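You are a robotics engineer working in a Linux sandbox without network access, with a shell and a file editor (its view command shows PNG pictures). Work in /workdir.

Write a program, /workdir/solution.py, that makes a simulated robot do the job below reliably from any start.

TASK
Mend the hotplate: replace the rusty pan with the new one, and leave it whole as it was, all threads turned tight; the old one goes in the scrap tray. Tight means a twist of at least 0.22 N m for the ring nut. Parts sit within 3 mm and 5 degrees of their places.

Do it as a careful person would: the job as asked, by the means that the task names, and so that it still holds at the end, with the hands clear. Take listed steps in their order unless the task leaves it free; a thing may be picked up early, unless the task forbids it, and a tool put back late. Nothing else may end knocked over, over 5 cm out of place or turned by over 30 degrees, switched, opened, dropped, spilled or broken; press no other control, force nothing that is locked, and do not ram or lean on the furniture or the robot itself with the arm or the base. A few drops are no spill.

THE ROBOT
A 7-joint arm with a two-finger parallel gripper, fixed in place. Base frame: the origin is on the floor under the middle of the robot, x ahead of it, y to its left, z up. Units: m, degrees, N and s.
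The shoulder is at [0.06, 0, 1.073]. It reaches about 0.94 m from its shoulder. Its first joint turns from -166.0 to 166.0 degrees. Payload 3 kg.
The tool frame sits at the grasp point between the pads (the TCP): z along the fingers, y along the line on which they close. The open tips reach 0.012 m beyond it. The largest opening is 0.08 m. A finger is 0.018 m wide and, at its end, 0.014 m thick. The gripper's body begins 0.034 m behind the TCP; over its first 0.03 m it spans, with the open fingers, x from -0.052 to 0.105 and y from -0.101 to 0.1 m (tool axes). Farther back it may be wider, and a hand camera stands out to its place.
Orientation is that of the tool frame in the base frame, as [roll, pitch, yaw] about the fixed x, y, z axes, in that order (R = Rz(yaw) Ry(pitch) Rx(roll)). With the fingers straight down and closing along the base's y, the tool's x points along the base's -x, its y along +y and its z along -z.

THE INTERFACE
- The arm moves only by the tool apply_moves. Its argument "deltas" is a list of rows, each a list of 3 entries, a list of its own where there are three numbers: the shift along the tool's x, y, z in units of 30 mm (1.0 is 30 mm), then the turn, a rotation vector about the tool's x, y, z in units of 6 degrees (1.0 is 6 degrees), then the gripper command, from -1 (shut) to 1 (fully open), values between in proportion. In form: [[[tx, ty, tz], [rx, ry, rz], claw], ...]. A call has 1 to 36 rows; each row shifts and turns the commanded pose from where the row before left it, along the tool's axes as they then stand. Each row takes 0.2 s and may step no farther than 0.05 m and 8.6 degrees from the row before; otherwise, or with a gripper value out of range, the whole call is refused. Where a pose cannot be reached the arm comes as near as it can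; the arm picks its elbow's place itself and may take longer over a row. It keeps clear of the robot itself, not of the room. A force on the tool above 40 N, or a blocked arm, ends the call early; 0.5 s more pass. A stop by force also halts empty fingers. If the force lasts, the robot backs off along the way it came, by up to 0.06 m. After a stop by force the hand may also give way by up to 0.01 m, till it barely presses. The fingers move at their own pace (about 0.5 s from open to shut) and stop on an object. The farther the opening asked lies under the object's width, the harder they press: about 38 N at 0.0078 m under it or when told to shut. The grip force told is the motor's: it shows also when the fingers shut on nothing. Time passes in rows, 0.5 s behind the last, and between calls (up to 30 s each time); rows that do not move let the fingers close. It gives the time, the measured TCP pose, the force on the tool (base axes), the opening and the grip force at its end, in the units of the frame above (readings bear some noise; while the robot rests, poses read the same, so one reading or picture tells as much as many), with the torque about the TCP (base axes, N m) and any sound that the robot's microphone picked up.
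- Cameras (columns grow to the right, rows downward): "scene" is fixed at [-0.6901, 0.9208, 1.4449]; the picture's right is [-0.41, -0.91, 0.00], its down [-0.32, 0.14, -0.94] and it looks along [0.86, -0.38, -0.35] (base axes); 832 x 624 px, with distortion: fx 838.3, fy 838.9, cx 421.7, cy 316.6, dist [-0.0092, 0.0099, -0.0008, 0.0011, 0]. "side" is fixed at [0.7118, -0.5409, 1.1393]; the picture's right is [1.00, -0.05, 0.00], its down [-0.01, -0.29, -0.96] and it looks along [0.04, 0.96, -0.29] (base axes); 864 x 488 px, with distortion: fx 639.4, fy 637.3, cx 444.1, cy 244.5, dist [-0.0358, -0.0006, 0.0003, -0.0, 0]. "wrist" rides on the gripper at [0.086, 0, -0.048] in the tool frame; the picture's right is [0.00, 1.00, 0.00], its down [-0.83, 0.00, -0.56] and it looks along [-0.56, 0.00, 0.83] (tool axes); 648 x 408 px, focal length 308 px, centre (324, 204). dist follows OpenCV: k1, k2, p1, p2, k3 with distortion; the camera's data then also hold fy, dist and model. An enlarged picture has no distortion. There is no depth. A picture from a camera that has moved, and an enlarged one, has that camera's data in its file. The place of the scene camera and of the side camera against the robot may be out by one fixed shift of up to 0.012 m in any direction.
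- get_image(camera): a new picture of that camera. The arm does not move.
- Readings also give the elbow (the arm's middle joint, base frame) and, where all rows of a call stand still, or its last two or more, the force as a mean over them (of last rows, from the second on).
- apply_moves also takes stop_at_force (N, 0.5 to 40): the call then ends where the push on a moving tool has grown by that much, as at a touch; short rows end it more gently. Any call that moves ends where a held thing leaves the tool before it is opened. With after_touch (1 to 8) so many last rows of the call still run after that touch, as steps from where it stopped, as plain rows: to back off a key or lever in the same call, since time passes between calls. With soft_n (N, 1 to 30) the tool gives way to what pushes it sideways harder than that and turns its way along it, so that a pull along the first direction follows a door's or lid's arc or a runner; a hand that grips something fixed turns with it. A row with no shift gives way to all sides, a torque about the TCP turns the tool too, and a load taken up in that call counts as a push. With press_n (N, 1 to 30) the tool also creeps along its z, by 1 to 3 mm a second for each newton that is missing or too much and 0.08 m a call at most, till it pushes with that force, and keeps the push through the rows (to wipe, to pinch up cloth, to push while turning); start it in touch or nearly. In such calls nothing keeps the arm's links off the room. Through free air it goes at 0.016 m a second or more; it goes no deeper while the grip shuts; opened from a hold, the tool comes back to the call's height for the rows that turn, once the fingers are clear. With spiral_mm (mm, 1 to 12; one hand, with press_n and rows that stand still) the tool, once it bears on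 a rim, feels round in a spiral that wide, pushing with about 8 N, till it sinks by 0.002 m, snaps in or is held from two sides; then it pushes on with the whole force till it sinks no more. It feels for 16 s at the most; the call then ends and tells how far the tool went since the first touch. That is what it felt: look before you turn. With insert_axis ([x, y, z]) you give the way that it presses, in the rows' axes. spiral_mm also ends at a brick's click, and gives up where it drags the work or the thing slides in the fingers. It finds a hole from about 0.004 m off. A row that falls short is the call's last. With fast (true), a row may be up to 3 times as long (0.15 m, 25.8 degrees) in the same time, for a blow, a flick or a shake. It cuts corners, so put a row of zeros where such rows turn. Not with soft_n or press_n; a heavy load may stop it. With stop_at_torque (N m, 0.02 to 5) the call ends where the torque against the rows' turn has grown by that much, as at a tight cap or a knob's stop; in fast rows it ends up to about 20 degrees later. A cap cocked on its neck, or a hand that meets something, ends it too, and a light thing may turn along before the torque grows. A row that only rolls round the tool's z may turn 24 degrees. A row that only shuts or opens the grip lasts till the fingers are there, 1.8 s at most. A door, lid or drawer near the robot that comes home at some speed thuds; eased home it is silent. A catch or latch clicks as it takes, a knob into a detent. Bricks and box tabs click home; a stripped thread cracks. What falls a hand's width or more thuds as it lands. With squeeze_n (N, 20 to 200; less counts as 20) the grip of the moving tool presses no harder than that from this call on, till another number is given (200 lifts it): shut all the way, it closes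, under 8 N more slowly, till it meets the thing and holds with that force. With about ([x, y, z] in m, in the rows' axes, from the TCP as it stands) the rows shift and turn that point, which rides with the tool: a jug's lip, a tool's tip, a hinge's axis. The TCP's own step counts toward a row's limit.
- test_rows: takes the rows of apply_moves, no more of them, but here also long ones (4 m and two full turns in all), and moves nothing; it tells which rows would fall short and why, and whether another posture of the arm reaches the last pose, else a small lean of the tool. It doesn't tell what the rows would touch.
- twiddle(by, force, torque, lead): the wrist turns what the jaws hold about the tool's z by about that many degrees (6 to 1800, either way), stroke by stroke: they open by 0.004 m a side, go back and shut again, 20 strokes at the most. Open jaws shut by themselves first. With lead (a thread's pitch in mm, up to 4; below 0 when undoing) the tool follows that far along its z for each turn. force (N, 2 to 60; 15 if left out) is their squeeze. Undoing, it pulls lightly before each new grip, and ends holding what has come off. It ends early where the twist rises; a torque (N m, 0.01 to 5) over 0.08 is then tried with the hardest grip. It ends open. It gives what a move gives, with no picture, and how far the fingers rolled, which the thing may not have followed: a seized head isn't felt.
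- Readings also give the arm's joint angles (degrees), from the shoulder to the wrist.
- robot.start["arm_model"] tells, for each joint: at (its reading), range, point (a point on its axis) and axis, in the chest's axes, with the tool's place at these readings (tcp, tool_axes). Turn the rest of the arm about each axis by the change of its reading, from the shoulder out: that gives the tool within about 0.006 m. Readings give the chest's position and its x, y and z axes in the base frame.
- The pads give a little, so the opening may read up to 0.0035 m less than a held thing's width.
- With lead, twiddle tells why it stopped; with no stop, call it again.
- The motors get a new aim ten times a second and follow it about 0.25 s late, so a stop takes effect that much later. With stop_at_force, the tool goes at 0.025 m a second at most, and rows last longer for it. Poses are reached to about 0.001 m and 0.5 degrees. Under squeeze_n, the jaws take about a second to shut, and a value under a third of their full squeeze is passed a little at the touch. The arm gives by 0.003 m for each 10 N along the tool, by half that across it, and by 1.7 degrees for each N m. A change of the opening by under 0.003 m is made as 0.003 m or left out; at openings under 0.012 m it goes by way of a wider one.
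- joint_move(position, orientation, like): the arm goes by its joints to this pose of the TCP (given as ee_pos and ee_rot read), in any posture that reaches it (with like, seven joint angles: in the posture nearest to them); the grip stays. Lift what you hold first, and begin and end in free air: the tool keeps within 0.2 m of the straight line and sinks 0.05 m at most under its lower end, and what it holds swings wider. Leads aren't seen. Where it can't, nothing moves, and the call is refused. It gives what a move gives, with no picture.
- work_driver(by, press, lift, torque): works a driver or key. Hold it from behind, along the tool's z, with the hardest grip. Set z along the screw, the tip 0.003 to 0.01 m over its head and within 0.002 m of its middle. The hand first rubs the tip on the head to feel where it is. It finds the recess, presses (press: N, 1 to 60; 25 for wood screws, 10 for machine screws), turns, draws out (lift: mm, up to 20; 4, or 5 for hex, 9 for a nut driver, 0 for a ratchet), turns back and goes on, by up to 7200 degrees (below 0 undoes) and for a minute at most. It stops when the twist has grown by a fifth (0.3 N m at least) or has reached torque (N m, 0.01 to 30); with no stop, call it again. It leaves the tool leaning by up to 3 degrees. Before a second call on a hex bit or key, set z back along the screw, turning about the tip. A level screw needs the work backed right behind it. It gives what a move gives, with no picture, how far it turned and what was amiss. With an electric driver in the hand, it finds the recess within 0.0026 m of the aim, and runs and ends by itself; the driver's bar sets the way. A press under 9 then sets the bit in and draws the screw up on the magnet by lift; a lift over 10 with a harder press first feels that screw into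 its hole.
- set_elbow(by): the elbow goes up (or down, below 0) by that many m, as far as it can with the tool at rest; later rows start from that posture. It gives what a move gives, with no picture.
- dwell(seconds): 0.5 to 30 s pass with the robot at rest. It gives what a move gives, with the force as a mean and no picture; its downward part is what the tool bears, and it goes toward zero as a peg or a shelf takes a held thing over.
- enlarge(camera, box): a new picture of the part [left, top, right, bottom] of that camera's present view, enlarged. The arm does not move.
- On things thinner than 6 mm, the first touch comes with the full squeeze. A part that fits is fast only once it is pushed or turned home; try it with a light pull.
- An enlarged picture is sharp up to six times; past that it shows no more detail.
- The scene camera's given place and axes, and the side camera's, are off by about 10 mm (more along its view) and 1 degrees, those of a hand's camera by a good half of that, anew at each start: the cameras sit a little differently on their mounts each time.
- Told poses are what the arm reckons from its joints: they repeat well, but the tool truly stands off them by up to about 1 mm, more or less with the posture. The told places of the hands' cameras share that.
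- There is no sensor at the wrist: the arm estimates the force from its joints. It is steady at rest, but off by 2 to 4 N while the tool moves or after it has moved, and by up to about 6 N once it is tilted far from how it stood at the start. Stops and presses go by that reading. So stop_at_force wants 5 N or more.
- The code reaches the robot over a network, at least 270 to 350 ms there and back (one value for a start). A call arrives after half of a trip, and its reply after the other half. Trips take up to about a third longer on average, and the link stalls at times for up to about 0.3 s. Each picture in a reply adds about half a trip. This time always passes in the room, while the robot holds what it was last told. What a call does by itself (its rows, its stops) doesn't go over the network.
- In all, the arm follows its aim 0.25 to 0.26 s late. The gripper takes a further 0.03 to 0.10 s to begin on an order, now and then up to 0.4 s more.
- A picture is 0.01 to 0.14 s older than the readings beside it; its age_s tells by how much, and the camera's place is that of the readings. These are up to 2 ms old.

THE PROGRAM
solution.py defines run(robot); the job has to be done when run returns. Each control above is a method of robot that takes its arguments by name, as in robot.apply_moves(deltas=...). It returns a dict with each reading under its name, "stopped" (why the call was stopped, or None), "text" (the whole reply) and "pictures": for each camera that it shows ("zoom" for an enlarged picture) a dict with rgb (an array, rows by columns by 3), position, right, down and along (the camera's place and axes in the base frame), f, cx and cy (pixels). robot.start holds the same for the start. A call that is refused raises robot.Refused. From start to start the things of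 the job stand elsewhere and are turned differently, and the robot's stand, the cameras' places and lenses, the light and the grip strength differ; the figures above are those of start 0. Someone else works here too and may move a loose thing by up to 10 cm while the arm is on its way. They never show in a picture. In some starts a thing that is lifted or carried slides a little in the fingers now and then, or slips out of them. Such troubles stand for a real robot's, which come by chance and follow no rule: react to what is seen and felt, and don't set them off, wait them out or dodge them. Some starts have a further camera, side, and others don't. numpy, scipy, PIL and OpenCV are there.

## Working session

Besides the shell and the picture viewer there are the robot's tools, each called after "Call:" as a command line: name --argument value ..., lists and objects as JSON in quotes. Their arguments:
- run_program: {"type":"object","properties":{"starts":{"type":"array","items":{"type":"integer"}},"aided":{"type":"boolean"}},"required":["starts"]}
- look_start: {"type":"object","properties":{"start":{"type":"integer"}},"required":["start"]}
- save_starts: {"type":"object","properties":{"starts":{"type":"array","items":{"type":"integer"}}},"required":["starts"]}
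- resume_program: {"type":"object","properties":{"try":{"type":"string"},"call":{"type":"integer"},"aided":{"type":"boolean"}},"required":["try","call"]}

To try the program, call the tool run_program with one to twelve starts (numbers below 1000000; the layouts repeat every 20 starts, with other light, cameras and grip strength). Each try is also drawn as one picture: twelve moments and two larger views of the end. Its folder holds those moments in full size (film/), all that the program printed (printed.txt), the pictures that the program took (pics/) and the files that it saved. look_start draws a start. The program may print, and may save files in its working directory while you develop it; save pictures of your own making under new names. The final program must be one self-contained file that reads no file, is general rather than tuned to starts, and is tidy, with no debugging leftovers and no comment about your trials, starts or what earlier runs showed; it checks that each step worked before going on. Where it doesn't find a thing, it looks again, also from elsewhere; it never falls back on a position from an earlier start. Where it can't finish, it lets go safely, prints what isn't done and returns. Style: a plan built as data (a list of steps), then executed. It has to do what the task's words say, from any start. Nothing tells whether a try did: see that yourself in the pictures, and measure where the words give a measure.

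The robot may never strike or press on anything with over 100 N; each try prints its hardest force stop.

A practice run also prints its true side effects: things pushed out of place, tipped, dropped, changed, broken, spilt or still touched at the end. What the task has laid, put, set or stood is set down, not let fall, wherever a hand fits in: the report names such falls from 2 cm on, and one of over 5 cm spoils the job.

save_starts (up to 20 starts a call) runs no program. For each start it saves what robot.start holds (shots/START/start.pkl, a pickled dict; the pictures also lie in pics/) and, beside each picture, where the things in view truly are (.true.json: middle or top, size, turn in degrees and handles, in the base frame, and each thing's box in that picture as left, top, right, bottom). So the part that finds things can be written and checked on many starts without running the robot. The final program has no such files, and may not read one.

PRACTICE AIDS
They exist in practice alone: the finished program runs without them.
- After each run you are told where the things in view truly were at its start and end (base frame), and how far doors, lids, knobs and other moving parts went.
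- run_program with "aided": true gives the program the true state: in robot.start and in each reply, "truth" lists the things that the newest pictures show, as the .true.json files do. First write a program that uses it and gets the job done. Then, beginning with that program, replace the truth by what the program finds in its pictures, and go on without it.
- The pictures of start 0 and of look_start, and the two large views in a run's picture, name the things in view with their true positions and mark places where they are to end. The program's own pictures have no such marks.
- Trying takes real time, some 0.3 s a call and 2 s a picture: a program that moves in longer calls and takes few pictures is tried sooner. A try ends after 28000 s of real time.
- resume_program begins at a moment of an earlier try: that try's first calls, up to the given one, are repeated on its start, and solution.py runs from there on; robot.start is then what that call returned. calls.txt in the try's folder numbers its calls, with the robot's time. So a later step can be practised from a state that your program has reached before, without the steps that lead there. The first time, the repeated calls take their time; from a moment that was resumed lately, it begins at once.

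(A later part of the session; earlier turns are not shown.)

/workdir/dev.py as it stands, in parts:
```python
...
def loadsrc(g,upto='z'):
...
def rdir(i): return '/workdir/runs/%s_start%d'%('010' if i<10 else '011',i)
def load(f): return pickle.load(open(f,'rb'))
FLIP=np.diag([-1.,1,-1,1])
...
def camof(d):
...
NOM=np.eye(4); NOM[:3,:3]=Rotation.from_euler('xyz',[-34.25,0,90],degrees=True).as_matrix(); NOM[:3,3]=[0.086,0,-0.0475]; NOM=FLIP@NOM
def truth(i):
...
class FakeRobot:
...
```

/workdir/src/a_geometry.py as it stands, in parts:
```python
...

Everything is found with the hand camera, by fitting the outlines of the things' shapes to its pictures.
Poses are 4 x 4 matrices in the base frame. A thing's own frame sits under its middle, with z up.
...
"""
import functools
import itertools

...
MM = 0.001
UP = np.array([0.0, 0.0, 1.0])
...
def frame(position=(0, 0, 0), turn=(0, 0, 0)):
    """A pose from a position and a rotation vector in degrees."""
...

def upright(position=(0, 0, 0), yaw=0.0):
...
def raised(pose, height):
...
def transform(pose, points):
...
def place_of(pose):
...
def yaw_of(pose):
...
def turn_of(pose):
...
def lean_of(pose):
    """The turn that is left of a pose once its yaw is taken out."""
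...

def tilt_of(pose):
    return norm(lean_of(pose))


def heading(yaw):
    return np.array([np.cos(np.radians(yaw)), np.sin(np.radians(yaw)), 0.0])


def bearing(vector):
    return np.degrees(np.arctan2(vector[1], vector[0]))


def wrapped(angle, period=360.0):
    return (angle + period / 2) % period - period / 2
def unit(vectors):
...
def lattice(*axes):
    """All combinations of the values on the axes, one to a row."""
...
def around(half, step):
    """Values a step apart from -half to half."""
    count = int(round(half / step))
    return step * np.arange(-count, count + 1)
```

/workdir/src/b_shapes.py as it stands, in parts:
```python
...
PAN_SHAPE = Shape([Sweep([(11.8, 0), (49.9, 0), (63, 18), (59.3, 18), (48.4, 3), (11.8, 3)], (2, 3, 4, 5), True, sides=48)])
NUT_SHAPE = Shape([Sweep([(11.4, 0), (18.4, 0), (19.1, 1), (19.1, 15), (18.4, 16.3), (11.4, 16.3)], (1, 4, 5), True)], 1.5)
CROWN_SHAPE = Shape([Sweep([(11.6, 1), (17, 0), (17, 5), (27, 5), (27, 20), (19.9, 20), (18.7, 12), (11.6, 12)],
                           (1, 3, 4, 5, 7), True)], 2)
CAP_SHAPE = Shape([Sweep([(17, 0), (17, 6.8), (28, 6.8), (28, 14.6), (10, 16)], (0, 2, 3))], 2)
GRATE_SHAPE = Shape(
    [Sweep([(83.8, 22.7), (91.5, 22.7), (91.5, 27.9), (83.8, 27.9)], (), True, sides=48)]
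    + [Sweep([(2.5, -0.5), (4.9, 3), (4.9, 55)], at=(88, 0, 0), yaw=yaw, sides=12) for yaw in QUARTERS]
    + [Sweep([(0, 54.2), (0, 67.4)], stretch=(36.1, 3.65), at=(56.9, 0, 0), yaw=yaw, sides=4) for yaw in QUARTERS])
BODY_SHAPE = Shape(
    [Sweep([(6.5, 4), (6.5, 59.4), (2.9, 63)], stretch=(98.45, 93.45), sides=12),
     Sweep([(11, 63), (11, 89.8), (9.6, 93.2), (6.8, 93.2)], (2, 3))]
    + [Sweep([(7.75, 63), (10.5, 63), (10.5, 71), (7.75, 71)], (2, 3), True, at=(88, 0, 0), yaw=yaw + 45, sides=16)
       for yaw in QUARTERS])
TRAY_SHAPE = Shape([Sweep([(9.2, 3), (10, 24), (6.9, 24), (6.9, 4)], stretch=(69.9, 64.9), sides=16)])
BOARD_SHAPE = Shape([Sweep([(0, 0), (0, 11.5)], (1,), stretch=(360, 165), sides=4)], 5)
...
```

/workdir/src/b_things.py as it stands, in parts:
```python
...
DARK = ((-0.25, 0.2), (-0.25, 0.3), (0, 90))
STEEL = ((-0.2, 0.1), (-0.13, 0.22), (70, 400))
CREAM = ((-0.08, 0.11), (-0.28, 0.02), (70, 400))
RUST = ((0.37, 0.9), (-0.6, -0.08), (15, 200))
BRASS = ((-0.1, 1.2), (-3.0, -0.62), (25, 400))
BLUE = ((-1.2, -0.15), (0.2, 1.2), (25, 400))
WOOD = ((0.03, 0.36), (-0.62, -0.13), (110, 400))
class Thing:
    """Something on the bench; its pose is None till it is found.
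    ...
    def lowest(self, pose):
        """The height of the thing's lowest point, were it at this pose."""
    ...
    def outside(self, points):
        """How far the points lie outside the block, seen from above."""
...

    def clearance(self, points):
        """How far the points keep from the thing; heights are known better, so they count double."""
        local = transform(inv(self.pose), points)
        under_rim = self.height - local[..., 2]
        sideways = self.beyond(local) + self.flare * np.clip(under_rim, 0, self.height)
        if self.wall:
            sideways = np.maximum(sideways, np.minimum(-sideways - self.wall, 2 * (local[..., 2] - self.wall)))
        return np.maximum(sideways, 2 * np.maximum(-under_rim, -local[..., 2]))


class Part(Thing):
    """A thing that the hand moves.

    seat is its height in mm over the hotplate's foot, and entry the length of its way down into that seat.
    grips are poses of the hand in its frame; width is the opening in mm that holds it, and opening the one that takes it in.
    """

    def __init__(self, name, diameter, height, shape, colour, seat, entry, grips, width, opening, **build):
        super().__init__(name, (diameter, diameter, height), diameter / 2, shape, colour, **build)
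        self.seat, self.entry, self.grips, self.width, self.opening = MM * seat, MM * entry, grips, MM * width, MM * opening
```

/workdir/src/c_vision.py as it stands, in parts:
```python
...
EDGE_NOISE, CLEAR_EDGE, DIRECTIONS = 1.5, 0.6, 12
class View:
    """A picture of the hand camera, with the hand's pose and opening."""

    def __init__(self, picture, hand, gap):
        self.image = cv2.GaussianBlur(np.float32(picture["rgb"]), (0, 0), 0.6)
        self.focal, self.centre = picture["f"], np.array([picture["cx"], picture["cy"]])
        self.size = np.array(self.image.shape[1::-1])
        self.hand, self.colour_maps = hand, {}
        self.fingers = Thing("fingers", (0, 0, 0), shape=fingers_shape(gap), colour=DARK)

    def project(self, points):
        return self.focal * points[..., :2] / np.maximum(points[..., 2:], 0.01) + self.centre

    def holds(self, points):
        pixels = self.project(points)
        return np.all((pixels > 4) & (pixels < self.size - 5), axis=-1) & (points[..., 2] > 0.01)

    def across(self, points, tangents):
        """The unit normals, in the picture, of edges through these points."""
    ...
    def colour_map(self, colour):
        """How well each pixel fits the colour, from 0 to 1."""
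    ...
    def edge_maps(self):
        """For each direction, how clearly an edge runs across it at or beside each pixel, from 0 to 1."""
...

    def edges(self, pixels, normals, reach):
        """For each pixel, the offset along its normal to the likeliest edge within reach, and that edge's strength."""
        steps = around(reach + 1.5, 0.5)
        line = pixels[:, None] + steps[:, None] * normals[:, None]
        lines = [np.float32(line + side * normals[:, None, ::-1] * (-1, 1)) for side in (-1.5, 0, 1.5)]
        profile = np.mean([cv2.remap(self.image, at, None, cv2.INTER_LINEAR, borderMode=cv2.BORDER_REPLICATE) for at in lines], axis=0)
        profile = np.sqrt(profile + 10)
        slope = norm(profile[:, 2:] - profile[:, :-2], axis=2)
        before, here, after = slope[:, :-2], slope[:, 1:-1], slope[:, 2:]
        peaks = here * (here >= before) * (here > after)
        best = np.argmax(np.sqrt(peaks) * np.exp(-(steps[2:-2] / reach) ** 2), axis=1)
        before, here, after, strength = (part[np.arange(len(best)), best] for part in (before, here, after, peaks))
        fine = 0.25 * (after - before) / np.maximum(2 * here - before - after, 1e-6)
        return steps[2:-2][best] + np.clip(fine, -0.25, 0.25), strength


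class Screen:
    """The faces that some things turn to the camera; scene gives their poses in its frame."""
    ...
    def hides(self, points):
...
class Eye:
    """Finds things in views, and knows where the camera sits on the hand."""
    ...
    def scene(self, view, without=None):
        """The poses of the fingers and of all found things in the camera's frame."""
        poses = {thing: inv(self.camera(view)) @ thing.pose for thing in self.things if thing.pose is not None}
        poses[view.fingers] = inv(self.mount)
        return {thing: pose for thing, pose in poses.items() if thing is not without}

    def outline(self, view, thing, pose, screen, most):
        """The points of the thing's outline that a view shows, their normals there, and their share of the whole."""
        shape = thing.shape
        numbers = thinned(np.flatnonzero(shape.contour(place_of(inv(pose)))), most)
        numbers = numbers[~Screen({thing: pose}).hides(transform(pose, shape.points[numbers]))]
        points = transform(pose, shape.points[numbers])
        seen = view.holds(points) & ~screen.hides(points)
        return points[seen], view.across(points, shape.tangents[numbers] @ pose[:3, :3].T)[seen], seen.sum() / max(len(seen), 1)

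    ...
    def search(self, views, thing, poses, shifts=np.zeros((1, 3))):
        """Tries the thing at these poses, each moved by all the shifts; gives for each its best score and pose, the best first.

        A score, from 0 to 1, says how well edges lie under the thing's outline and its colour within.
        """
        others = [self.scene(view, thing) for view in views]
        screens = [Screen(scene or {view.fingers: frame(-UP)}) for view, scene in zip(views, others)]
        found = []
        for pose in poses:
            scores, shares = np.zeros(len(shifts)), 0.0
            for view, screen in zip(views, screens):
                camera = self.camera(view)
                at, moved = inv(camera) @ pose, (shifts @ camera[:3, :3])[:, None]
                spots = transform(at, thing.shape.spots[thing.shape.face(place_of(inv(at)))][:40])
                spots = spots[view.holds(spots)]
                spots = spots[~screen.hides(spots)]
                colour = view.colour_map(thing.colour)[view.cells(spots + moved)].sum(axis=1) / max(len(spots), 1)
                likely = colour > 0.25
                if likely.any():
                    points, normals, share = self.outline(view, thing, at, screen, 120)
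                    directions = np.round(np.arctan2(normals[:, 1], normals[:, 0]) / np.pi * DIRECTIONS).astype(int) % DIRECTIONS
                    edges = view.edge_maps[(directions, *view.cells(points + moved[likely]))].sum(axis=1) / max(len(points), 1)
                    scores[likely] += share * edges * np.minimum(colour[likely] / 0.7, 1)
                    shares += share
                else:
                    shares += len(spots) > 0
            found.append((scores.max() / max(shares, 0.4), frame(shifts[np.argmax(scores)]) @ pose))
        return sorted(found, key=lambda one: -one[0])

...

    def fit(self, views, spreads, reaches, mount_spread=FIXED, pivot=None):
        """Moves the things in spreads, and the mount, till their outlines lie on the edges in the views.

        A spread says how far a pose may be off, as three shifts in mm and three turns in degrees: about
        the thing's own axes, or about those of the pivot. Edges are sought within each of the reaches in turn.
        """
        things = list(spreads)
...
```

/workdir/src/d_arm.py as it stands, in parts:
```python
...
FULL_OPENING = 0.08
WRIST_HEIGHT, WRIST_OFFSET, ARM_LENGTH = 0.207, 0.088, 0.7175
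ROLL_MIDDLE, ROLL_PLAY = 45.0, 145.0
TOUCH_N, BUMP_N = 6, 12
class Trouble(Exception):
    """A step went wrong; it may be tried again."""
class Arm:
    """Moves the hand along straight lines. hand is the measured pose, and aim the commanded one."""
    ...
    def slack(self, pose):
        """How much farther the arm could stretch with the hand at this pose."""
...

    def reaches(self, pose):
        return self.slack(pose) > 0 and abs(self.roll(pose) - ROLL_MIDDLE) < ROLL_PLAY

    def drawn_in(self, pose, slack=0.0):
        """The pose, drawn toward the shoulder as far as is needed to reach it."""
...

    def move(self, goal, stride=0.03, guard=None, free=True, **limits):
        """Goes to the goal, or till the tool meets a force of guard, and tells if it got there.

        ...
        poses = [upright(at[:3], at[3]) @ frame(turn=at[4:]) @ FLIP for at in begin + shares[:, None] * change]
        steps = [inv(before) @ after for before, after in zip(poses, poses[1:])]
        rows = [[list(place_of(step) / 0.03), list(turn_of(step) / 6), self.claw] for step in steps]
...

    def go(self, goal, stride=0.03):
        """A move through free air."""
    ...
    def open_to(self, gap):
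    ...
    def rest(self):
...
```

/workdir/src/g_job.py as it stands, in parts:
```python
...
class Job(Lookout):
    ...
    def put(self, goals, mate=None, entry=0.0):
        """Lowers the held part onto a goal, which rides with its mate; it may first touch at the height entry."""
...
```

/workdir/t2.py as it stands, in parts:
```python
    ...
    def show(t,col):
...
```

View /tmp/a.png

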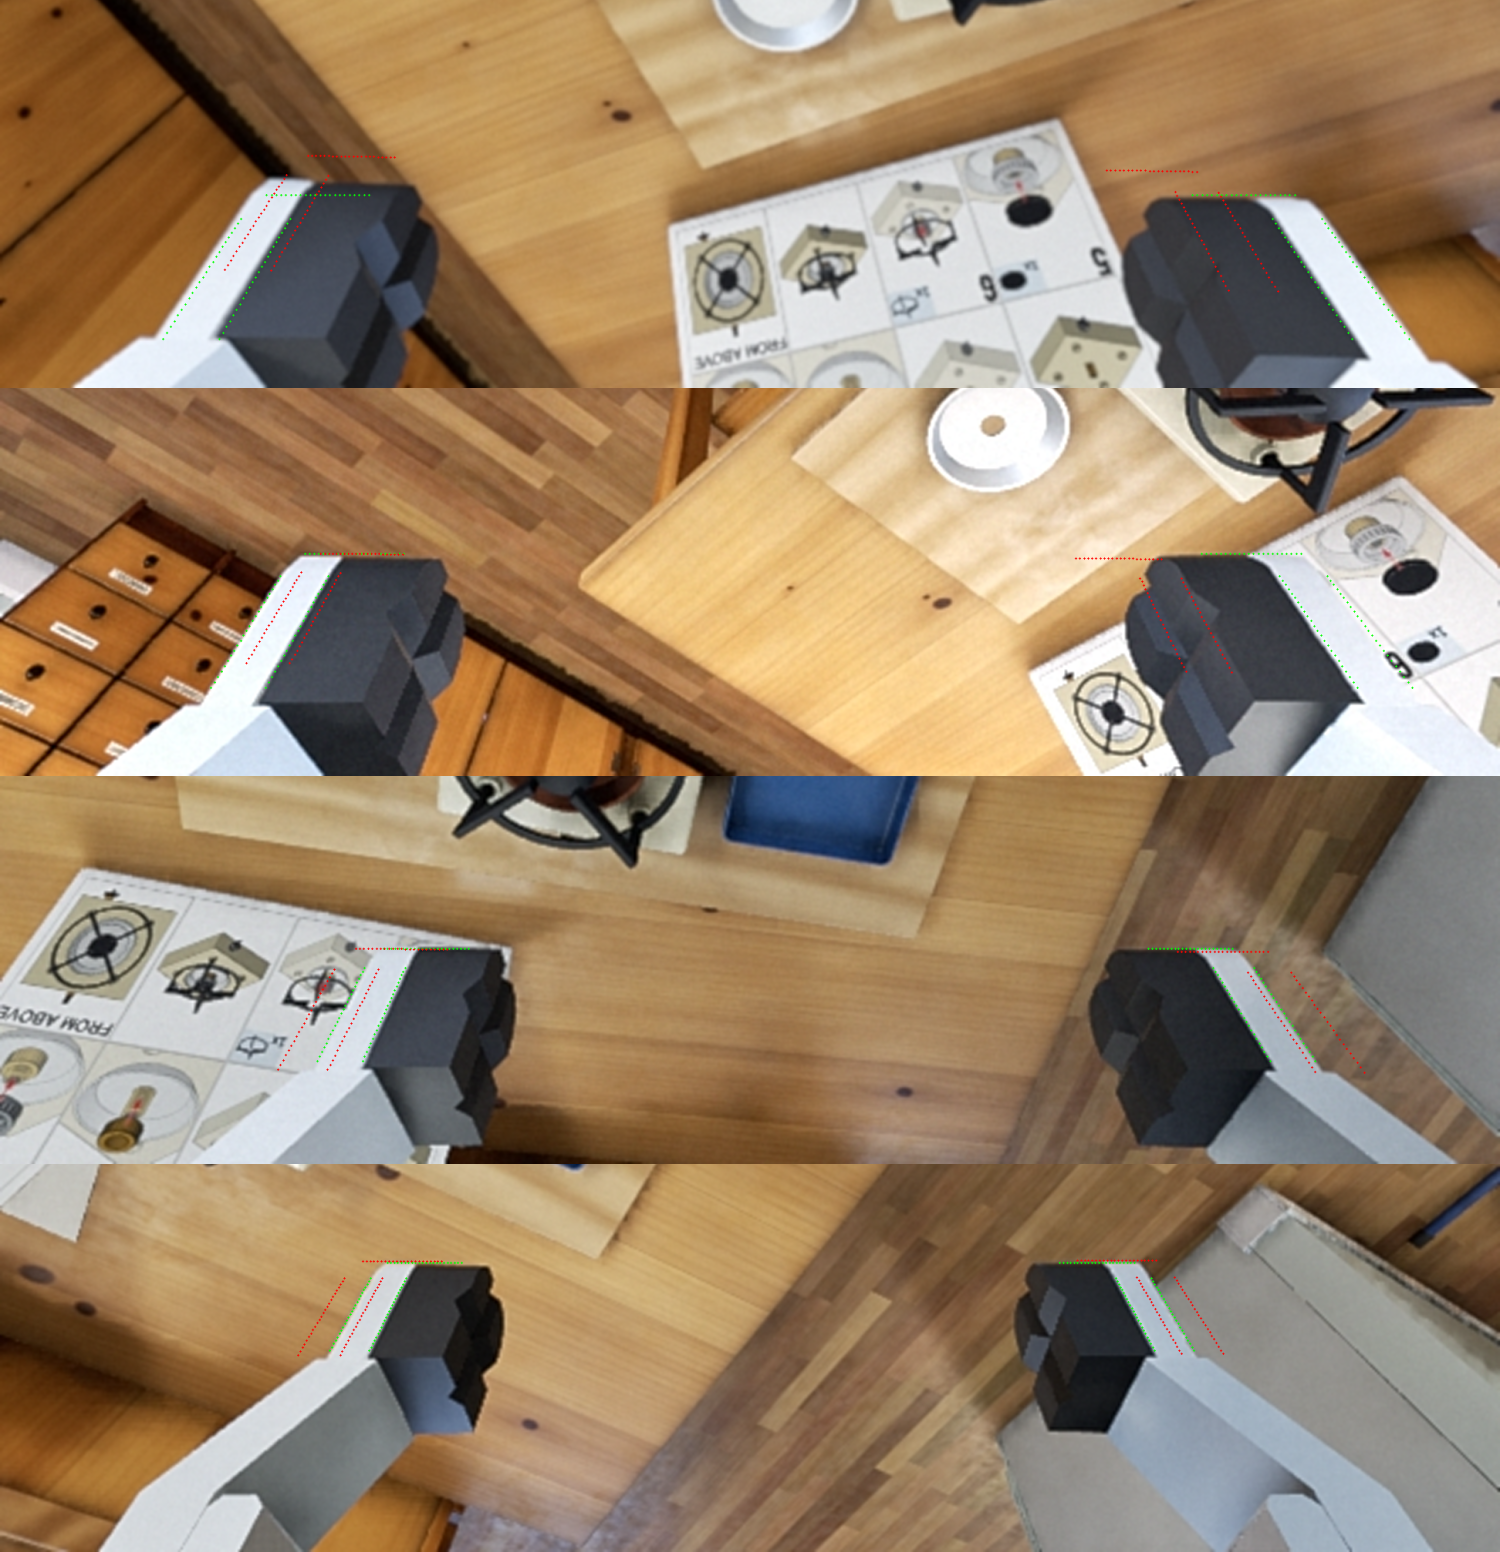

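```bash
cd /workdir && python - <<'E'
s=open('src/a_geometry.py').read()
s=s.replace('''def tilt_of(pose):
    return norm(lean_of(pose))
''','''def tilt_of(pose):
    return np.degrees(np.arccos(np.clip(pose[2, 2], -1, 1)))


def turned(pose, turn, about):
    """The pose, turned by a rotation vector in degrees about a point."""
    return frame(about, turn) @ frame(-np.asarray(about)) @ pose


def apart(first, second):
    """The distance between two points, seen from above."""
    return norm((first - second)[..., :2], axis=-1)
''')
s=s.replace('''    count = int(round(half / step))
    return step * np.arange(-count, count + 1)
''','''    count = int(round(half / step))
    return step * np.arange(-count, count + 1)


def nearby(sideways, step, upward=0):
    """Shifts a step apart, as far as given to each side and up and down; all three in mm."""
    return MM * lattice(around(sideways, step), around(sideways, step), around(upward, step))
''')
open('src/a_geometry.py','w').write(s)

s=open('src/b_things.py').read()
s=s.replace('''    def clearance(self, points):
        """How far the points keep from the thing; heights are known better, so they count double."""''','''    def clearance(self, points, upward):
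        """How far the points keep from the thing; heights are known better, so they count upward times as much."""''')
s=s.replace("2 * (local[..., 2] - self.wall)","upward * (local[..., 2] - self.wall)").replace("2 * np.maximum(-under_rim","upward * np.maximum(-under_rim")
s=s.replace("grips are poses of the hand in its frame; width is the opening in mm that holds it, and opening the one that takes it in.","grips are poses of the hand in its frame, each with a bonus. width is the opening in mm that holds it,\n    and opening the one that takes it in.")
s+='''

WALL_SLANT = 36.0
WALL_PINCH = frame((0, 0, -7.5 * MM))
LEAN_WORTH = 0.6 * MM


def round_grips(height):
    """Grips across a round part; the hand leans about the line between its pads only where it has to."""
    return [(upright((height + 2 * (lean != 0)) * MM * UP, yaw) @ frame(turn=(0, lean, 0)), -2 * LEAN_WORTH * abs(lean))
            for lean in around(108, 12) for yaw in range(0, 360, 15)]


def wall_grips():
    """Pinches of a pan's slanting wall, the hand leaning outward; the nearer to the slant the better."""
    return [(upright(yaw=yaw) @ frame(MM * np.array([58.6, 0, 14.5]), (0, lean, 0)) @ upright(yaw=side) @ inv(WALL_PINCH),
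             LEAN_WORTH * lean) for lean in (31, 22, 14, 6) for yaw in range(0, 360, 15) for side in (90, -90)]


def arm_grips():
    """Grips of the grate by one of its four arms, near the middle."""
    return [(upright(yaw=yaw) @ frame(MM * np.array([-36, 0, 62.5]), (0, lean, 0)) @ upright(yaw=side),
             -2 * LEAN_WORTH * abs(lean) - 15 * MM * (side != 0))
            for lean in around(24, 12) for yaw in QUARTERS for side in (0, 180)]


def given(hold, angle):
    """The hold of a part after it has swung by this angle in the fingers, toward lying square to them."""
    return turned(hold, min(angle, tilt_of(hold)) * unit(np.cross(hold[:3, 2], UP)), place_of(WALL_PINCH))
'''
open('src/b_things.py','w').write(s)

s=open('src/c_vision.py').read()
s=s.replace('''    """A picture of the hand camera, with the hand's pose and opening."""

    def __init__(self, picture, hand, gap):''','''    """A picture of the hand camera, with the hand's pose and the poses in it of the fingers and of what they hold."""

    def __init__(self, picture, hand, gap, holds=()):''')
s=s.replace('''colour=DARK)

    def project''','''colour=DARK)
        self.carried = {self.fingers: np.eye(4), **dict(holds)}

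    def project''')
s=s.replace('''        poses = {thing: inv(self.camera(view)) @ thing.pose for thing in self.things if thing.pose is not None}
        poses[view.fingers] = inv(self.mount)
''','''        poses = {thing: inv(self.mount) @ hold for thing, hold in view.carried.items()}
        poses.update({thing: inv(self.camera(view)) @ thing.pose for thing in self.things if thing.pose is not None})
''')
s=s.replace("def holds(self, points)","def shows(self, points)").replace("view.holds(","view.shows(")
s=s.replace('''    def fit(self, views, spreads''','''    def pinpoint(self, views, thing, poses, shifts, turns=(8, 4)):
        """Puts the thing, however it may lie, where it matches best; searches from these poses, ever finer, and gives the score."""
        found = self.search(views, thing, poses, shifts)
        for turn in turns:
            poses = [turned(pose, turn * axis, transform(pose, thing.height / 2 * UP))
                     for _, pose in found[:10] for axis in (0 * UP, *np.eye(3), *-np.eye(3))]
            found = self.search(views, thing, poses, nearby(4.5, 1.5, 3))
        fitted = []
        for _, thing.pose in found[:5]:
            self.fit(views, {thing: (3, 3, 3, 4, 4, 4)}, (5, 3, 2, 1.5))
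            fitted.append((self.score(views, thing), thing.pose))
        score, thing.pose = max(fitted, key=lambda one: one[0])
        return score

    def fit(self, views, spreads''')
open('src/c_vision.py','w').write(s)

s=open('src/d_arm.py').read()
a=s.index('    def reaches'); b=s.index('    def drawn_in')
s=s[:a]+'''    def reaches(self, pose):
        return tilt_of(pose) < MOST_LEAN and abs(self.roll(pose) - ROLL_MIDDLE) < ROLL_PLAY and self.slack(pose) > 0

'''+s[b:]
s=s.replace("ROLL_MIDDLE, ROLL_PLAY = 45.0, 145.0","ROLL_MIDDLE, ROLL_PLAY, MOST_LEAN = 45.0, 145.0, 45.0")
a=s.index('    def move('); b=s.index('        steps = [inv(before)')
s=s[:a]+'''    def path(self, start, goal, stride, eased=False):
        """Poses along the straight way to the goal, turning the way round that the last joint allows."""
        turn = wrapped(yaw_of(goal) - yaw_of(start))
        if abs(turn) > 20:
            by_joints = self.joints[0] + self.joints[2] - self.joints[6]
            turn += 360 * round((self.bearing(goal) + self.roll(goal) - by_joints - turn) / 360)
        begin = np.array([*place_of(start), yaw_of(start), *lean_of(start)])
        change = np.array([*place_of(goal), yaw_of(start) + turn, *lean_of(goal)]) - begin
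        shares = np.linspace(0, 1, int(max(norm(change[:3]) / stride, (abs(turn) + norm(change[4:])) / 5)) + 2)
        if eased:
            shares = (1 - np.cos(np.pi * shares)) / 2
        return [upright(at[:3], at[3]) @ frame(turn=at[4:]) for at in begin + shares[:, None] * change]

    def move(self, goal, stride=0.03, guard=None, free=True, **limits):
        """Goes to the goal, or till the tool meets a force of guard, and tells if it got there.

        A free hand starts from where it is measured to be, which makes up for its lag; a bound one from its aim.
        """
        poses = [pose @ FLIP for pose in self.path(self.hand if free else self.aim, goal, stride, guard is None)]
'''+s[b:]
open('src/d_arm.py','w').write(s)
E
cat > src/e_bench.py <<'E'


# ------------------------------------------------------------------------------------------ room to work in

HAND_POINTS = MM * np.concatenate([
    lattice((-35, -5, 25, 52), around(101, 14.4), (34, 64)), lattice((-105, -80, -55), (-25, 0, 25), (34, 64))])
AMPLE, LEAST = 22 * MM, 3 * MM
THREAD_PITCH, THREAD_HEIGHT = 1.5 * MM, 4.5 * MM


def finger_points(opening):
    return MM * np.array([(x, side * (opening / MM / 2 + y), z) for x in (-9, 0, 9) for side in (-1, 1)
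                          for y, z in ((0, -10), (7, -10), (14, -8), (16, 8), (22, 20), (28, 34))])


def swept(poses, points):
    """The points of a frame at each of its poses."""
    poses = np.array(poses)
    return points @ poses[:, :3, :3].transpose(0, 2, 1) + poses[:, None, :3, 3]


class Place:
    """Where a part is to be put.

    It rides with its mate, if it has one, and the part may first touch it at the height entry. The part may come down
    aslant by one of the gives, and then settles. Of the turns that look alike, a degree from this one costs worth.
    """

    def __init__(self, part, pose, mate=None, entry=0.0, gives=(0,), worth=0.0):
        self.mate, self.entry, self.gives = mate, entry, gives
        self.offset = inv(mate.pose) @ pose if mate else pose
        self.turns = [(yaw, -worth * abs(yaw)) for yaw in range(-180, 180, part.period or 15)]

    def pose(self, yaw=0.0):
        return (self.mate.pose @ self.offset if self.mate else self.offset) @ upright(yaw=yaw)


class Bench:
    """The things of the job, and the choice of grips and free spots among them."""

    def __init__(self, arm):
        self.arm = arm
        self.table = Thing("table", (0, 0, 30))
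        self.board = Thing("board", (720, 330, 12), 0, BOARD_SHAPE, WOOD, period=180)
        self.backdrop = Thing("whatever stands behind the board", (2000, 400, 300))
        self.tray = Thing("scrap tray", (160, 150, 24), 10, TRAY_SHAPE, BLUE, period=180, wall=4)
        self.body = Thing("hotplate", (210, 200, 63), 6, BODY_SHAPE, CREAM, period=180)
        self.fixtures = {Thing("knob", (50, 80, 55)): frame((55 * MM, -100 * MM, 0)),
                         Thing("stud", (22, 22, 93), 11): frame(),
                         **{Thing("socket", (21, 21, 71), 10.5): frame(88 * MM * heading(yaw + 45)) for yaw in QUARTERS}}
        self.grate = Part("pot grate", 186, 68, GRATE_SHAPE, DARK, 63, 8, arm_grips(), 8, 30, period=90)
        self.cap = Part("burner cap", 56, 16, CAP_SHAPE, DARK, 95, 7, round_grips(18), 54.5, 70)
        self.crown = Part("flame crown", 54, 20, CROWN_SHAPE, STEEL, 82, 11, round_grips(15), 52, 67)
        self.nut = Part("ring nut", 38, 16, NUT_SHAPE, BRASS, 66, 27, round_grips(14.5), 36.3, 52)
        self.old_pan, self.new_pan = self.pans = [
            Part(name, 126, 18, PAN_SHAPE, colour, 63, 30, wall_grips(), 3, 12, wall=3.6, flare=0.72)
            for name, colour in (("rusty pan", RUST), ("new pan", STEEL))]
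        self.parts = [self.grate, self.cap, self.crown, self.nut, *self.pans]
        self.things = [self.board, self.tray, self.body, *self.parts]

    # ---- where things are and belong

    def seat(self, part):
        return self.body.pose @ upright(part.seat * UP, 45)

    def seated(self, part, lift=0.0):
        """Whether the part lies in its seat on the hotplate, or up to lift over it."""
        if part.pose is None:
            return False
        off = inv(self.seat(part)) @ part.pose
        return (norm(off[:2, 3]) < 3 * MM and -2.5 * MM < off[2, 3] < lift + 2.5 * MM and tilt_of(off) < 4
                and (not part.period or abs(wrapped(yaw_of(off), part.period)) < 4))

    def riders(self, thing):
        """The parts that lie on the hotplate, or in the tray."""
        return [part for part in self.parts if part.pose is not None and thing not in self.parts and thing.outside(part.middle) < 0]

    def scrapped(self, part):
        return part in self.riders(self.tray) and part.top < self.tray.top + 4 * MM

    def seat_place(self, part):
        lift = THREAD_HEIGHT * (part is self.nut)
        seat = raised(self.seat(part), lift)
        if part is self.cap:
            seat[:2, 3] = self.crown.pose[:2, 3]
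        return Place(part, seat, self.body, part.entry - lift, (0, 12, 20, 28) if part in self.pans else (0,),
                     0.1 * MM * (part in (self.grate, self.cap, self.crown)))

    def scrap_place(self, part):
        return Place(part, raised(self.tray.pose, self.tray.wall), self.tray, self.tray.height - self.tray.wall, (0, 12, 20, 28))

    def levels(self, point, slack):
        """The heights that something may be resting on, within slack of this point."""
        heights = []
        for thing, rises in ((self.body, (2 * MM, 20 * MM)), (self.board, (MM,)), (self.table, (0,))):
            if thing.pose is not None and thing.outside(point) < slack:
                heights += [thing.top + rise for rise in rises]
                if thing.outside(point) < -slack:
                    break
        return heights

    # ---- room for the hand

    def obstacles(self, without=None):
        for fixture, offset in self.fixtures.items():
            fixture.pose = self.body.pose @ offset
        return [thing for thing in (self.table, *self.things, *self.fixtures) if thing is not without and thing.pose is not None]

    def passing_height(self, hands, points):
        """The least height for the hand at which these points of it pass over everything, along these poses."""
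        points = swept([frame(-hand[2, 3] * UP) @ hand for hand in hands], points).reshape(-1, 3)
        return 12 * MM + max(thing.top - points[thing.outside(points) < 15 * MM, 2].min(initial=np.inf) for thing in self.obstacles())

    def merits(self, part, hands):
        """How good each pose is for the open hand: roomy, well in reach, and with the camera toward the robot."""
        merits = np.full(len(hands), -np.inf)
        reached = [number for number, hand in enumerate(hands) if self.arm.reaches(hand)]
        if reached:
            hands = [hands[number] for number in reached]
            body, fingers = swept(hands, HAND_POINTS), swept(hands, finger_points(part.opening))
            room = np.min([np.minimum(thing.clearance(body, 2).min(axis=1), thing.clearance(fingers, 10).min(axis=1))
                           for thing in (*self.obstacles(part), self.backdrop)], axis=0)
            ease = [0.1 * min(self.arm.slack(hand), 0.04) - 0.02 * MM * abs(self.arm.roll(hand)) for hand in hands]
            merits[reached] = np.where(room > -LEAST, np.minimum(room, AMPLE) + 10 * np.minimum(room - LEAST, 0) + ease, -np.inf)
        return merits

    def best_landing(self, part, hold, place):
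        """The merit, the turn and the give with which a part in this hold is best put in a place."""
        choices = list(itertools.product(place.turns, place.gives))
        merits = self.merits(part, [place.pose(yaw) @ inv(given(hold, give)) for (yaw, _), give in choices])
        merits += [bonus - LEAN_WORTH * give for (_, bonus), give in choices]
        (yaw, _), give = choices[np.argmax(merits)]
        return merits.max(), yaw, give

    def best_grip(self, part, pose, place=None):
        """The best grip of the part at this pose that can also put it in the place; None if there is none."""
        merits = self.merits(part, [pose @ grip for grip, _ in part.grips]) + [bonus for _, bonus in part.grips]
        best, best_merit = None, -np.inf
        for number in np.argsort(-merits)[:80]:
            if merits[number] + AMPLE + 4 * MM <= best_merit:
                break
            grip = part.grips[number][0]
            merit = merits[number] + (self.best_landing(part, self.hold_of(part, grip), place)[0] if place else AMPLE + 4 * MM)
            if merit > best_merit:
                best, best_merit = grip, merit
        return best

    def hold_of(self, part, grip):
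        """The part's pose in the hand once it is lifted; a pan swings till its wall lies flat between the pads."""
        return given(inv(grip), tilt_of(grip) - WALL_SLANT) if part in self.pans else inv(grip)

    def reserved(self, part):
        """Points that the hand will take up when it changes the pans."""
        poses = [pose for pose in (self.scrap_place(self.old_pan).pose(), self.new_pan.pose) if pose is not None]
        grips = [self.best_grip(pan, pose) if pan is not part else None for pan, pose in zip(self.pans, poses)]
        return [point for pose, grip in zip(poses, grips) if grip is not None for point in transform(pose @ grip, HAND_POINTS)]

    def free_place(self, part):
        """A level spot for the part, with room round it and away from the table's edge."""
        table, board = self.table, self.board
        spots = transform(table.pose, lattice(around(table.half[0], 5 * MM), around(table.half[1], 5 * MM), [0]))
        spots[:, 2] = np.where(board.outside(spots) < 0, board.top, table.top)
        rooms = [thing.outside(spots) - part.half[0] for thing in (*self.obstacles(part), self.backdrop) if thing not in (table, board)]
        rooms += [np.maximum(apart(spots, point) - part.half[0], 2 * (point[2] - spots[:, 2] - part.height)) for point in self.reserved(part)]
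        far = apart(spots, self.arm.shoulder)
        cost = (0.01 * apart(spots, self.body.middle) + 0.05 * np.maximum(far - 0.7, 0)
                + 0.15 * np.maximum(table.outside(spots) + part.half[0] + 60 * MM, 0))
        choices = []
        for yaw in yaw_of(table.pose) + 45 + (around(45, 15) if part.period else np.zeros(1)):
            feet = spots[:, None] + [part.half[0] * heading(yaw + turn) for turn in range(0, 360, part.period or 45)]
            side = np.where(spots[:, 2:] > table.top, -1, 1)
            footing = np.minimum(side * board.outside(feet), -table.outside(feet)).min(axis=1)
            room = np.minimum(np.min([*rooms, footing], axis=0), AMPLE)
            choices += [(room[number] - cost[number], number, yaw) for number in np.flatnonzero((room > LEAST) & (far < 0.85))]
        grips = [grip for grip, bonus in part.grips if bonus >= 0]
        best, best_merit = None, -np.inf
        for merit, number, yaw in sorted(choices, reverse=True)[:1500]:
            if merit <= best_merit:
                break
            pose = upright(spots[number], yaw)
            merit = min(merit, self.merits(part, [pose @ grip for grip in grips]).max() - cost[number])
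            if merit > best_merit:
                best, best_merit = pose, merit
        if best is None:
            raise Trouble(f"there is no free spot for the {part.name}")
        return Place(part, best, gives=(0, 12, 24) if part is self.grate else (0, 12, 24, 36, 48))
E
cat > src/f_look.py <<'E'


# ------------------------------------------------------------------------------------------ looking

NOMINAL_MOUNT = FLIP @ frame((0.086, 0, -0.0475), (0, 0, 90)) @ frame(turn=(-34.25, 0, 0))
MOUNT_SPREAD = (6, 6, 6, 1, 1, 1)
FOUND, LIKELY, IN_SIGHT = 0.55, 0.1, 0.4
FAR, NEAR = 0.55, 0.2
CALIBRATION_VIEWS = [(0, (0, 0, 0)), (-80, (0, 0, 0)), (0, (0, -20, 0)), (80, (20, 0, 0)), (160, (0, 0, 0))]
SEARCH_VIEWS = [(0, FAR, 0), (0, 0.35, 100), (0, 0.35, -80), (0, 0.35, 170), (0.3, FAR, 0), (-0.3, FAR, 0)]


def attitudes(thing):
    """The ways in which a thing may be lying, coarsely."""
    yaws = range(0, thing.period, 10) if thing.period else [0]
    tilts = (0, 15, 30, 45, 60, 90, 150, 165, 180) if isinstance(thing, Part) else (0,)
    return [frame(turn=tilt * heading(way)) @ upright(yaw=yaw)
            for tilt in tilts for way in range(0, 360, {0: 360, 180: 360, 15: 45, 165: 45}.get(tilt, 30)) for yaw in yaws]


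class Lookout:
    """Takes the camera about and keeps the bench's poses up to date. A held part has no pose, but a hold in the hand."""

    def __init__(self, robot):
        self.robot = robot
        self.arm = Arm(robot)
        self.bench = Bench(self.arm)
        self.eye = Eye(NOMINAL_MOUNT, self.bench.things)
        self.held = self.hold = self.view = None
        self.lost = {}

    # ---- getting about

    def travel(self, goal):
        """Goes up, across and down to a pose in free air, no higher than the things on the way ask for."""
        arm, goal = self.arm, self.arm.drawn_in(goal)
        points = [HAND_POINTS, finger_points(arm.gap)] + ([transform(self.hold, self.held.shape.points[::5])] if self.held else [])
        stride = 0.02 if self.held else 0.03
        if apart(place_of(goal), place_of(arm.hand)) > 5 * MM or norm(turn_of(inv(goal) @ arm.hand)) > 5:
            height = self.bench.passing_height(arm.path(arm.hand, goal, 10 * MM), np.concatenate(points))
            height = max(height, self.bench.body.top + 0.12 * bool(self.lost))
            for pose in (arm.hand, goal):
                if pose[2, 3] < height - 2 * MM:
                    arm.go(arm.drawn_in(raised(pose, height - pose[2, 3])), stride)
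        arm.go(goal, stride)

    def vantage(self, target, distance, roll=0.0, lean=(0, 0, 0)):
        """The hand's pose that brings the target into the middle of the picture; with no roll, the camera is toward the robot."""
        hand = upright(target, bearing(target - self.arm.shoulder) + roll) @ frame(turn=lean)
        return self.arm.drawn_in(hand @ frame(-transform(self.eye.mount, distance * UP)), 10 * MM)

    def look(self, hand=None):
        """A view from where the hand is, or from a pose that is first raised clear of the things under it."""
        if hand is not None:
            points = [finger_points(self.arm.gap), HAND_POINTS] + ([transform(self.hold, self.held.shape.points)] if self.held else [])
            height = max(self.bench.passing_height([hand], np.concatenate(points)), self.bench.body.top + 0.12 * bool(self.lost))
            self.travel(raised(hand, max(height - hand[2, 3], 0)))
        self.arm.rest()
        picture = self.robot.get_image(camera="wrist")["pictures"]["wrist"]
        self.view = View(picture, self.arm.hand, self.arm.gap, [(self.held, self.hold)] * bool(self.held))
        return self.view

    def overview(self, target, distance=FAR, turn=0.0):
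        """A view of the target from the hotplate's front, or from that far round it."""
        roll = yaw_of(self.bench.body.pose) + 90 - bearing(target - self.arm.shoulder) + turn
        return self.look(self.vantage(target, distance, np.clip(wrapped(roll - ROLL_MIDDLE) + ROLL_MIDDLE, -95, 185)))

    # ---- the first look round

    def survey(self):
        """Finds the hotplate, learns from it how the camera sits on the hand, and charts the bench round it."""
        arm, bench = self.arm, self.bench
        arm.open_to(FULL_OPENING)
        ahead = arm.bearing(arm.hand)
        for turn in (0, 35, -35, 70, -70):
            place = arm.shoulder + 0.42 * heading(ahead + turn) + 0.18 * UP
            arm.go(upright(place, ahead + turn) @ frame(turn=(0, 10, 0)))
            self.find_fingers(self.look())
            if self.find_hotplate(self.view) and self.calibrate():
                break
        else:
            raise Trouble("the hotplate is nowhere to be seen")
        self.chart_board()
        self.lost = {thing: bench.body.middle for thing in (bench.tray, bench.new_pan)}

    def find_fingers(self, view):
        """Sets the mount roughly, by where the fingers show."""
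        poses = [view.hand @ frame(shift) for shift in nearby(20, 5, 20)]
        score, pose = self.eye.search([view], view.fingers, poses, nearby(2.4, 0.8, 2.4))[0]
        if score > FOUND:
            self.eye.mount = inv(pose) @ view.hand @ self.eye.mount
            self.eye.fit([view], {}, (4, 3, 2), MOUNT_SPREAD)

    def stack_up(self, grate_pose):
        """Takes the hotplate to be standing whole under its grate."""
        bench = self.bench
        bench.body.pose = grate_pose @ inv(upright(bench.grate.seat * UP, 45))
        for part in bench.parts:
            part.pose = None if part is bench.new_pan else bench.seat(part)

    def find_hotplate(self, view):
        """Looks all over a view, at any height, for the grate's ring with a rusty pan under it."""
        bench, eye, camera = self.bench, self.eye, self.eye.camera(view)
        for thing in bench.things:
            thing.pose = None
        pixels = lattice(*(np.arange(18, size, 36) for size in view.size))
        rays = np.column_stack([(pixels - view.centre) / view.focal, np.ones(len(pixels))]) @ camera[:3, :3].T
        poses = [upright(place_of(camera) - ray * drop / ray[2]) for drop in 0.3 * 1.05 ** np.arange(16) for ray in rays if ray[2] < -0.5]
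        rings = [pose for _, pose in eye.search([view], bench.grate, poses, nearby(36, 4))[:12]]
        grates = eye.search([view], bench.grate, [ring @ upright(yaw=yaw) for ring in rings for yaw in range(0, 90, 5)], nearby(4, 2))
        for score, pose in grates[:40]:
            if score > FOUND and eye.search([view], bench.old_pan, [pose], nearby(6, 2))[0][0] > 2 * LIKELY:
                self.stack_up(pose)
                return True
        return False

    def calibrate(self):
        """Goes round the hotplate, and fits it and the camera's mount to the views; tells if they agree."""
        bench, eye = self.bench, self.eye
        view = self.look(self.vantage(bench.cap.middle, NEAR + 0.06))
        poses = [raised(bench.grate.pose, rise) @ upright(yaw=yaw) for rise in around(0.03, 0.005) for yaw in around(4, 2)]
        self.stack_up(eye.search([view], bench.grate, poses, nearby(32, 2))[0][1])
        eye.fit([view], {bench.grate: (3, 3, 3, 0, 0, 2)}, (5, 3, 2))
        self.stack_up(bench.grate.pose)
        front = max(QUARTERS, key=lambda yaw: self.knob_shows(view, yaw))
        self.stack_up(bench.grate.pose @ upright(yaw=front))
        views = [view] + [self.look(self.vantage(bench.cap.middle, NEAR, roll, lean)) for roll, lean in CALIBRATION_VIEWS]
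        spread = (4, 4, 4, 0, 0, 2)
        eye.fit(views, {bench.grate: spread}, (10, 7, 5, 3), MOUNT_SPREAD)
        self.stack_up(bench.grate.pose)
        things = (bench.body, bench.grate, bench.cap, bench.old_pan)
        eye.fit(views, dict.fromkeys(things, spread), (5, 3, 2, 1.5, 1.5), MOUNT_SPREAD)
        return all(eye.score(views, thing) > FOUND for thing in (bench.grate, bench.old_pan))

    def knob_shows(self, view, yaw):
        """How dark it is where the knob would be, were the hotplate turned by yaw."""
        spots = transform(self.bench.body.pose @ upright(yaw=yaw), MM * np.array([55, -120, 35]) + nearby(6, 3, 6))
        spots = transform(inv(self.eye.camera(view)), spots)
        return np.mean(view.colour_map(DARK)[view.cells(spots)] * view.shows(spots) * ~Screen(self.eye.scene(view)).hides(spots))

    def chart_board(self):
        """Finds the board that the hotplate stands on, and the table's edges round it."""
        bench, board = self.bench, self.bench.board
        views = [self.overview(transform(bench.body.pose, side * 0.2 * heading(0))) for side in (-1, 1)]
        under = raised(bench.body.pose, -board.height)
        shifts = lattice(around(0.2, 3 * MM), around(0.09, 3 * MM), [0]) @ under[:3, :3].T
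        score, board.pose = self.eye.search(views, board, [under @ upright(yaw=yaw) for yaw in around(16, 0.8)], shifts)[0]
        if score < 2 * LIKELY:
            raise Trouble("the board's edges do not show")
        self.eye.fit(views, {board: (3, 3, 0, 0, 0, 1)}, (3, 2))
        front, skew = self.table_edge(views, board.pose @ upright(yaw=-90), board.half[::-1])
        square = board.pose @ upright(yaw=skew)
        left, right = (self.table_edge(views, square @ upright(yaw=yaw), board.half)[0] for yaw in (180, 0))
        bench.table.half = np.array([left + right, front + board.half[1]]) / 2
        bench.table.pose = square @ frame(((right - left) / 2, (board.half[1] - front) / 2, -bench.table.height))
        bench.backdrop.pose = board.pose @ frame((0, board.half[1] + bench.backdrop.half[1] + 25 * MM, 0))

    def table_edge(self, views, outward, half):
        """The distance and the skew of the first straight edge beyond the board, along the x axis of outward."""
        distances, skews, along = half[0] + np.arange(16, 330, 2) * MM, around(5, 0.5), np.linspace(-half[1], half[1], 40)
        lines = lattice(distances, skews, along)
        points = np.column_stack([lines[:, 0] - lines[:, 2] * np.tan(np.radians(lines[:, 1])), lines[:, 2], 0 * lines[:, 2]])
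        clear, shown = 0, 0
        for view in views:
            pose = inv(self.eye.camera(view)) @ outward
            local = transform(pose, points)
            clear += view.shows(local) * view.edges_at(local, view.across(local, pose[:3, 1]))
            shown += view.shows(local)
        clear, shown = (values.reshape(len(distances), len(skews), -1).mean(axis=2) for values in (clear, shown))
        clear = clear / np.maximum(shown, 0.3)
        ends = (clear.max(axis=1) > FOUND) | (shown.max(axis=1) < 0.3)
        first = np.argmax(ends) if ends.any() else len(distances) - 1
        number, skew = np.unravel_index(np.argmax(clear[first:first + 8]), (8, len(skews)))
        return distances[first + number], skews[skew]

    # ---- keeping track

    def lose(self, thing, near):
        """Notes that the thing is to be looked for, starting near this point."""
        self.lost[thing] = near
        if thing is not self.bench.body:
            thing.pose = None

    def follow(self, view, things, sideways=12):
        """Fits the things that the view shows to it, and loses those that it ought to show but does not; tells if none was lost."""
        eye, spreads = self.eye, {}
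        for thing in things:
            if thing.pose is not None and eye.shown(view, thing) > IN_SIGHT:
                score, pose = eye.search([view], thing, [thing.pose], nearby(sideways, 1.5))[0]
                thing.pose = pose
                eye.fit([view], {thing: (2, 2, 2, 2, 2, 2) if isinstance(thing, Part) else (2, 2, 0, 0, 0, 2)}, (4, 2.5, 1.5))
                if eye.score([view], thing) < FOUND:
                    self.lose(thing, thing.middle)
        return not self.lost

    def glance(self):
        """Looks over the bench, and finds whatever is not where it was."""
        bench = self.bench
        view = self.overview(bench.body.middle)
        for thing in bench.things[1:]:
            if (thing.pose is not None and self.eye.shown(view, thing) > 0.6
                    and self.eye.search([view], thing, [thing.pose], nearby(6, 2))[0][0] < 0.8 * FOUND):
                self.lose(thing, thing.middle)
        for thing in bench.things:
            if thing in self.lost:
                self.find(thing)

    def resting(self, thing, turns, points, slack):
        """Poses of the thing in each of these turns, with its middle over each of these points."""
        drops = [(turn, thing.lowest(turn) * UP + transform(turn, thing.height / 2 * UP) * (1, 1, 0)) for turn in turns]
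        levels = self.bench.levels if isinstance(thing, Part) else lambda *_: [self.bench.board.top + thing.lowest(np.eye(4))]
        return [frame((*point[:2], level) - drop) @ turn for point in points for level in levels(point, slack) for turn, drop in drops]

    def find(self, thing):
        """Searches the whole table for a lost thing from one side after another, and looks closely at what may be it."""
        bench, near, last = self.bench, self.lost[thing], thing.pose
        cells = transform(bench.table.pose, lattice(around(bench.table.half[0], 60 * MM), around(bench.table.half[1] + 0.06, 60 * MM), [0]))
        level = [turn for turn in attitudes(thing) if tilt_of(turn) < 1]
        for aside, distance, turn in SEARCH_VIEWS:
            view = self.overview(np.array([*near[:2], bench.board.top]) + aside * bench.board.pose[:3, 0], distance, turn)
            found = self.eye.search([view], thing, self.resting(thing, level, cells, 30 * MM), nearby(30, 5 * distance))
            tried = []
            for score, pose in found:
                if score > LIKELY and len(tried) < 2 and all(apart(place_of(pose), other) > 50 * MM for other in tried):
                    tried.append(place_of(pose))
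                    if self.examine(thing, pose):
                        del self.lost[thing]
                        return
                    thing.pose = last
        raise Trouble(f"the {thing.name} is nowhere to be seen")

    def examine(self, thing, pose):
        """Looks at a thing that may be near this pose from the two sides that show it best; tells if it is there."""
        thing.pose = pose
        middle, preview = thing.middle, copy.copy(self.view)
        hands, shown = [self.vantage(middle, 0.24 + thing.half[0], roll) for roll in range(-90, 181, 45)], []
        for preview.hand in hands:
            shown.append(self.eye.shown(preview, thing) - 0.001 * abs(self.arm.roll(preview.hand)))
        pair = max(itertools.combinations(range(len(hands)), 2), key=lambda two: shown[two[0]] + shown[two[1]] - (two[1] - two[0] < 2))
        views = [self.look(hands[number]) for number in pair]
        level = [turn for turn in attitudes(thing) if tilt_of(turn) < 1]
        for turns in (level, attitudes(thing)):
            if self.eye.pinpoint(views, thing, self.resting(thing, turns, [middle], 30 * MM), nearby(24, 3, 6)) > FOUND + 0.2 * (turns is level):
                return True
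        return False

    def sight_held(self):
        """Measures how the held part sits in the fingers, and tells if it is to be seen there."""
        part, view = self.held, self.look()
        turns = lattice(around(8, 4) if part in self.bench.pans else [0], around(24, 4), [0])
        poses = [view.hand @ turned(self.hold, turn, place_of(WALL_PINCH)) for turn in turns]
        shifts = lattice(around(12 * MM, MM), around(MM, MM), around(12 * MM, MM)) @ view.hand[:3, :3].T
        part.pose = self.eye.search([view], part, poses, shifts)[0][1]
        self.eye.fit([view], {part: (2, 0.5, 2, 3 if part in self.bench.pans else 1, 2, 1)}, (5, 3, 2, 1.5), pivot=view.hand)
        seen = self.eye.score([view], part) > FOUND
        if seen:
            self.hold = view.carried[part] = inv(view.hand) @ part.pose
        part.pose = None
        return seen
E
python - <<'E'
s=open('/workdir/src/c_vision.py').read()
s=s.replace('''    def edges(self, pixels''','''    def edges_at(self, points, normals):
        """How clearly edges with these normals run through the points."""
        directions = np.round(np.arctan2(normals[:, 1], normals[:, 0]) / np.pi * DIRECTIONS).astype(int) % DIRECTIONS
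        return self.edge_maps[(directions, *self.cells(points))]

    def edges(self, pixels''')
s=s.replace('''                    directions = np.round(np.arctan2(normals[:, 1], normals[:, 0]) / np.pi * DIRECTIONS).astype(int) % DIRECTIONS
                    edges = view.edge_maps[(directions, *view.cells(points + moved[likely]))].sum(axis=1) / max(len(points), 1)
''','''                    edges = view.edges_at(points + moved[likely], normals).sum(axis=1) / max(len(points), 1)
''')
open('/workdir/src/c_vision.py','w').write(s)
s=open('/workdir/src/a_geometry.py').read()
s=s.replace("import functools\n","import copy\nimport functools\n")
open('/workdir/src/a_geometry.py','w').write(s)
E
cat > t5.py <<'E'
from dev import *
loadsrc(globals(),'f')
np.set_printoptions(precision=1,suppress=True,linewidth=200)
B=load('ba.pkl')['M']; MM_={}; ims=[]
for i in map(int,sys.argv[1:]) if sys.argv[1:] else range(20):
    T=truth(i); c=np.array(T['ring nut']['centre'])*[1,1,0]; yaw=T['hotplate']['yaw']
    L=Lookout(FakeRobot(i)); b=L.bench
    def V(k): d=load(rdir(i)+'/%s.pkl'%k); return View(d,camof(d)@inv(NOM),d['gap'])
    seq=iter(['c0','c2','c1','c6','c5','c4','o1','o2'])
    L.look=lambda hand=None: V(next(seq))
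    t=time.time(); v=V('o0'); L.find_fingers(v); ok1=L.find_hotplate(v); t1=time.time(); ok2=L.calibrate(); t2=time.time()
    MM_[i]=L.eye.mount
    L.chart_board(); t3=time.time()
    tb=T['maple pastry board']; off=inv(upright((*tb['centre'][:2],.735),tb['yaw']))@b.board.pose
    tp=place_of(inv(b.board.pose)@b.table.pose)
    print(i,int(ok1),int(ok2),'mount',(place_of(L.eye.mount)-place_of(B[i]))/MM,'%.2f'%norm(turn_of(inv(B[i])@L.eye.mount)),'body',(place_of(b.body.pose)-c-.747*UP)/MM,'%.1f'%wrapped(yaw_of(b.body.pose)-yaw),'board',place_of(off)[:2]/MM,'%.1f'%yaw_of(off),'table',np.round(np.array([tp[0]-b.table.half[0],tp[0]+b.table.half[0],tp[1]-b.table.half[1]])/MM),'%.1f'%yaw_of(b.table.pose),np.diff([t,t1,t2,t3]))
pickle.dump(MM_,open('mounts.pkl','wb'))
E
export OMP_NUM_THREADS=1 OPENBLAS_NUM_THREADS=1; timeout 560 python t5.py
```

```text
Traceback (most recent call last):
  File "/workdir/t5.py", line 11, in <module>
    t=time.time(); v=V('o0'); L.find_fingers(v); ok1=L.find_hotplate(v); t1=time.time(); ok2=L.calibrate(); t2=time.time()
                              ~~~~~~~~~~~~~~^^^
  File "f_look.py", line 92, in find_fingers
  File "c_vision.py", line 197, in fit
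  File "c_vision.py", line 229, in matches
  File "c_vision.py", line 85, in __init__
ValueError: need at least one array to concatenate
```

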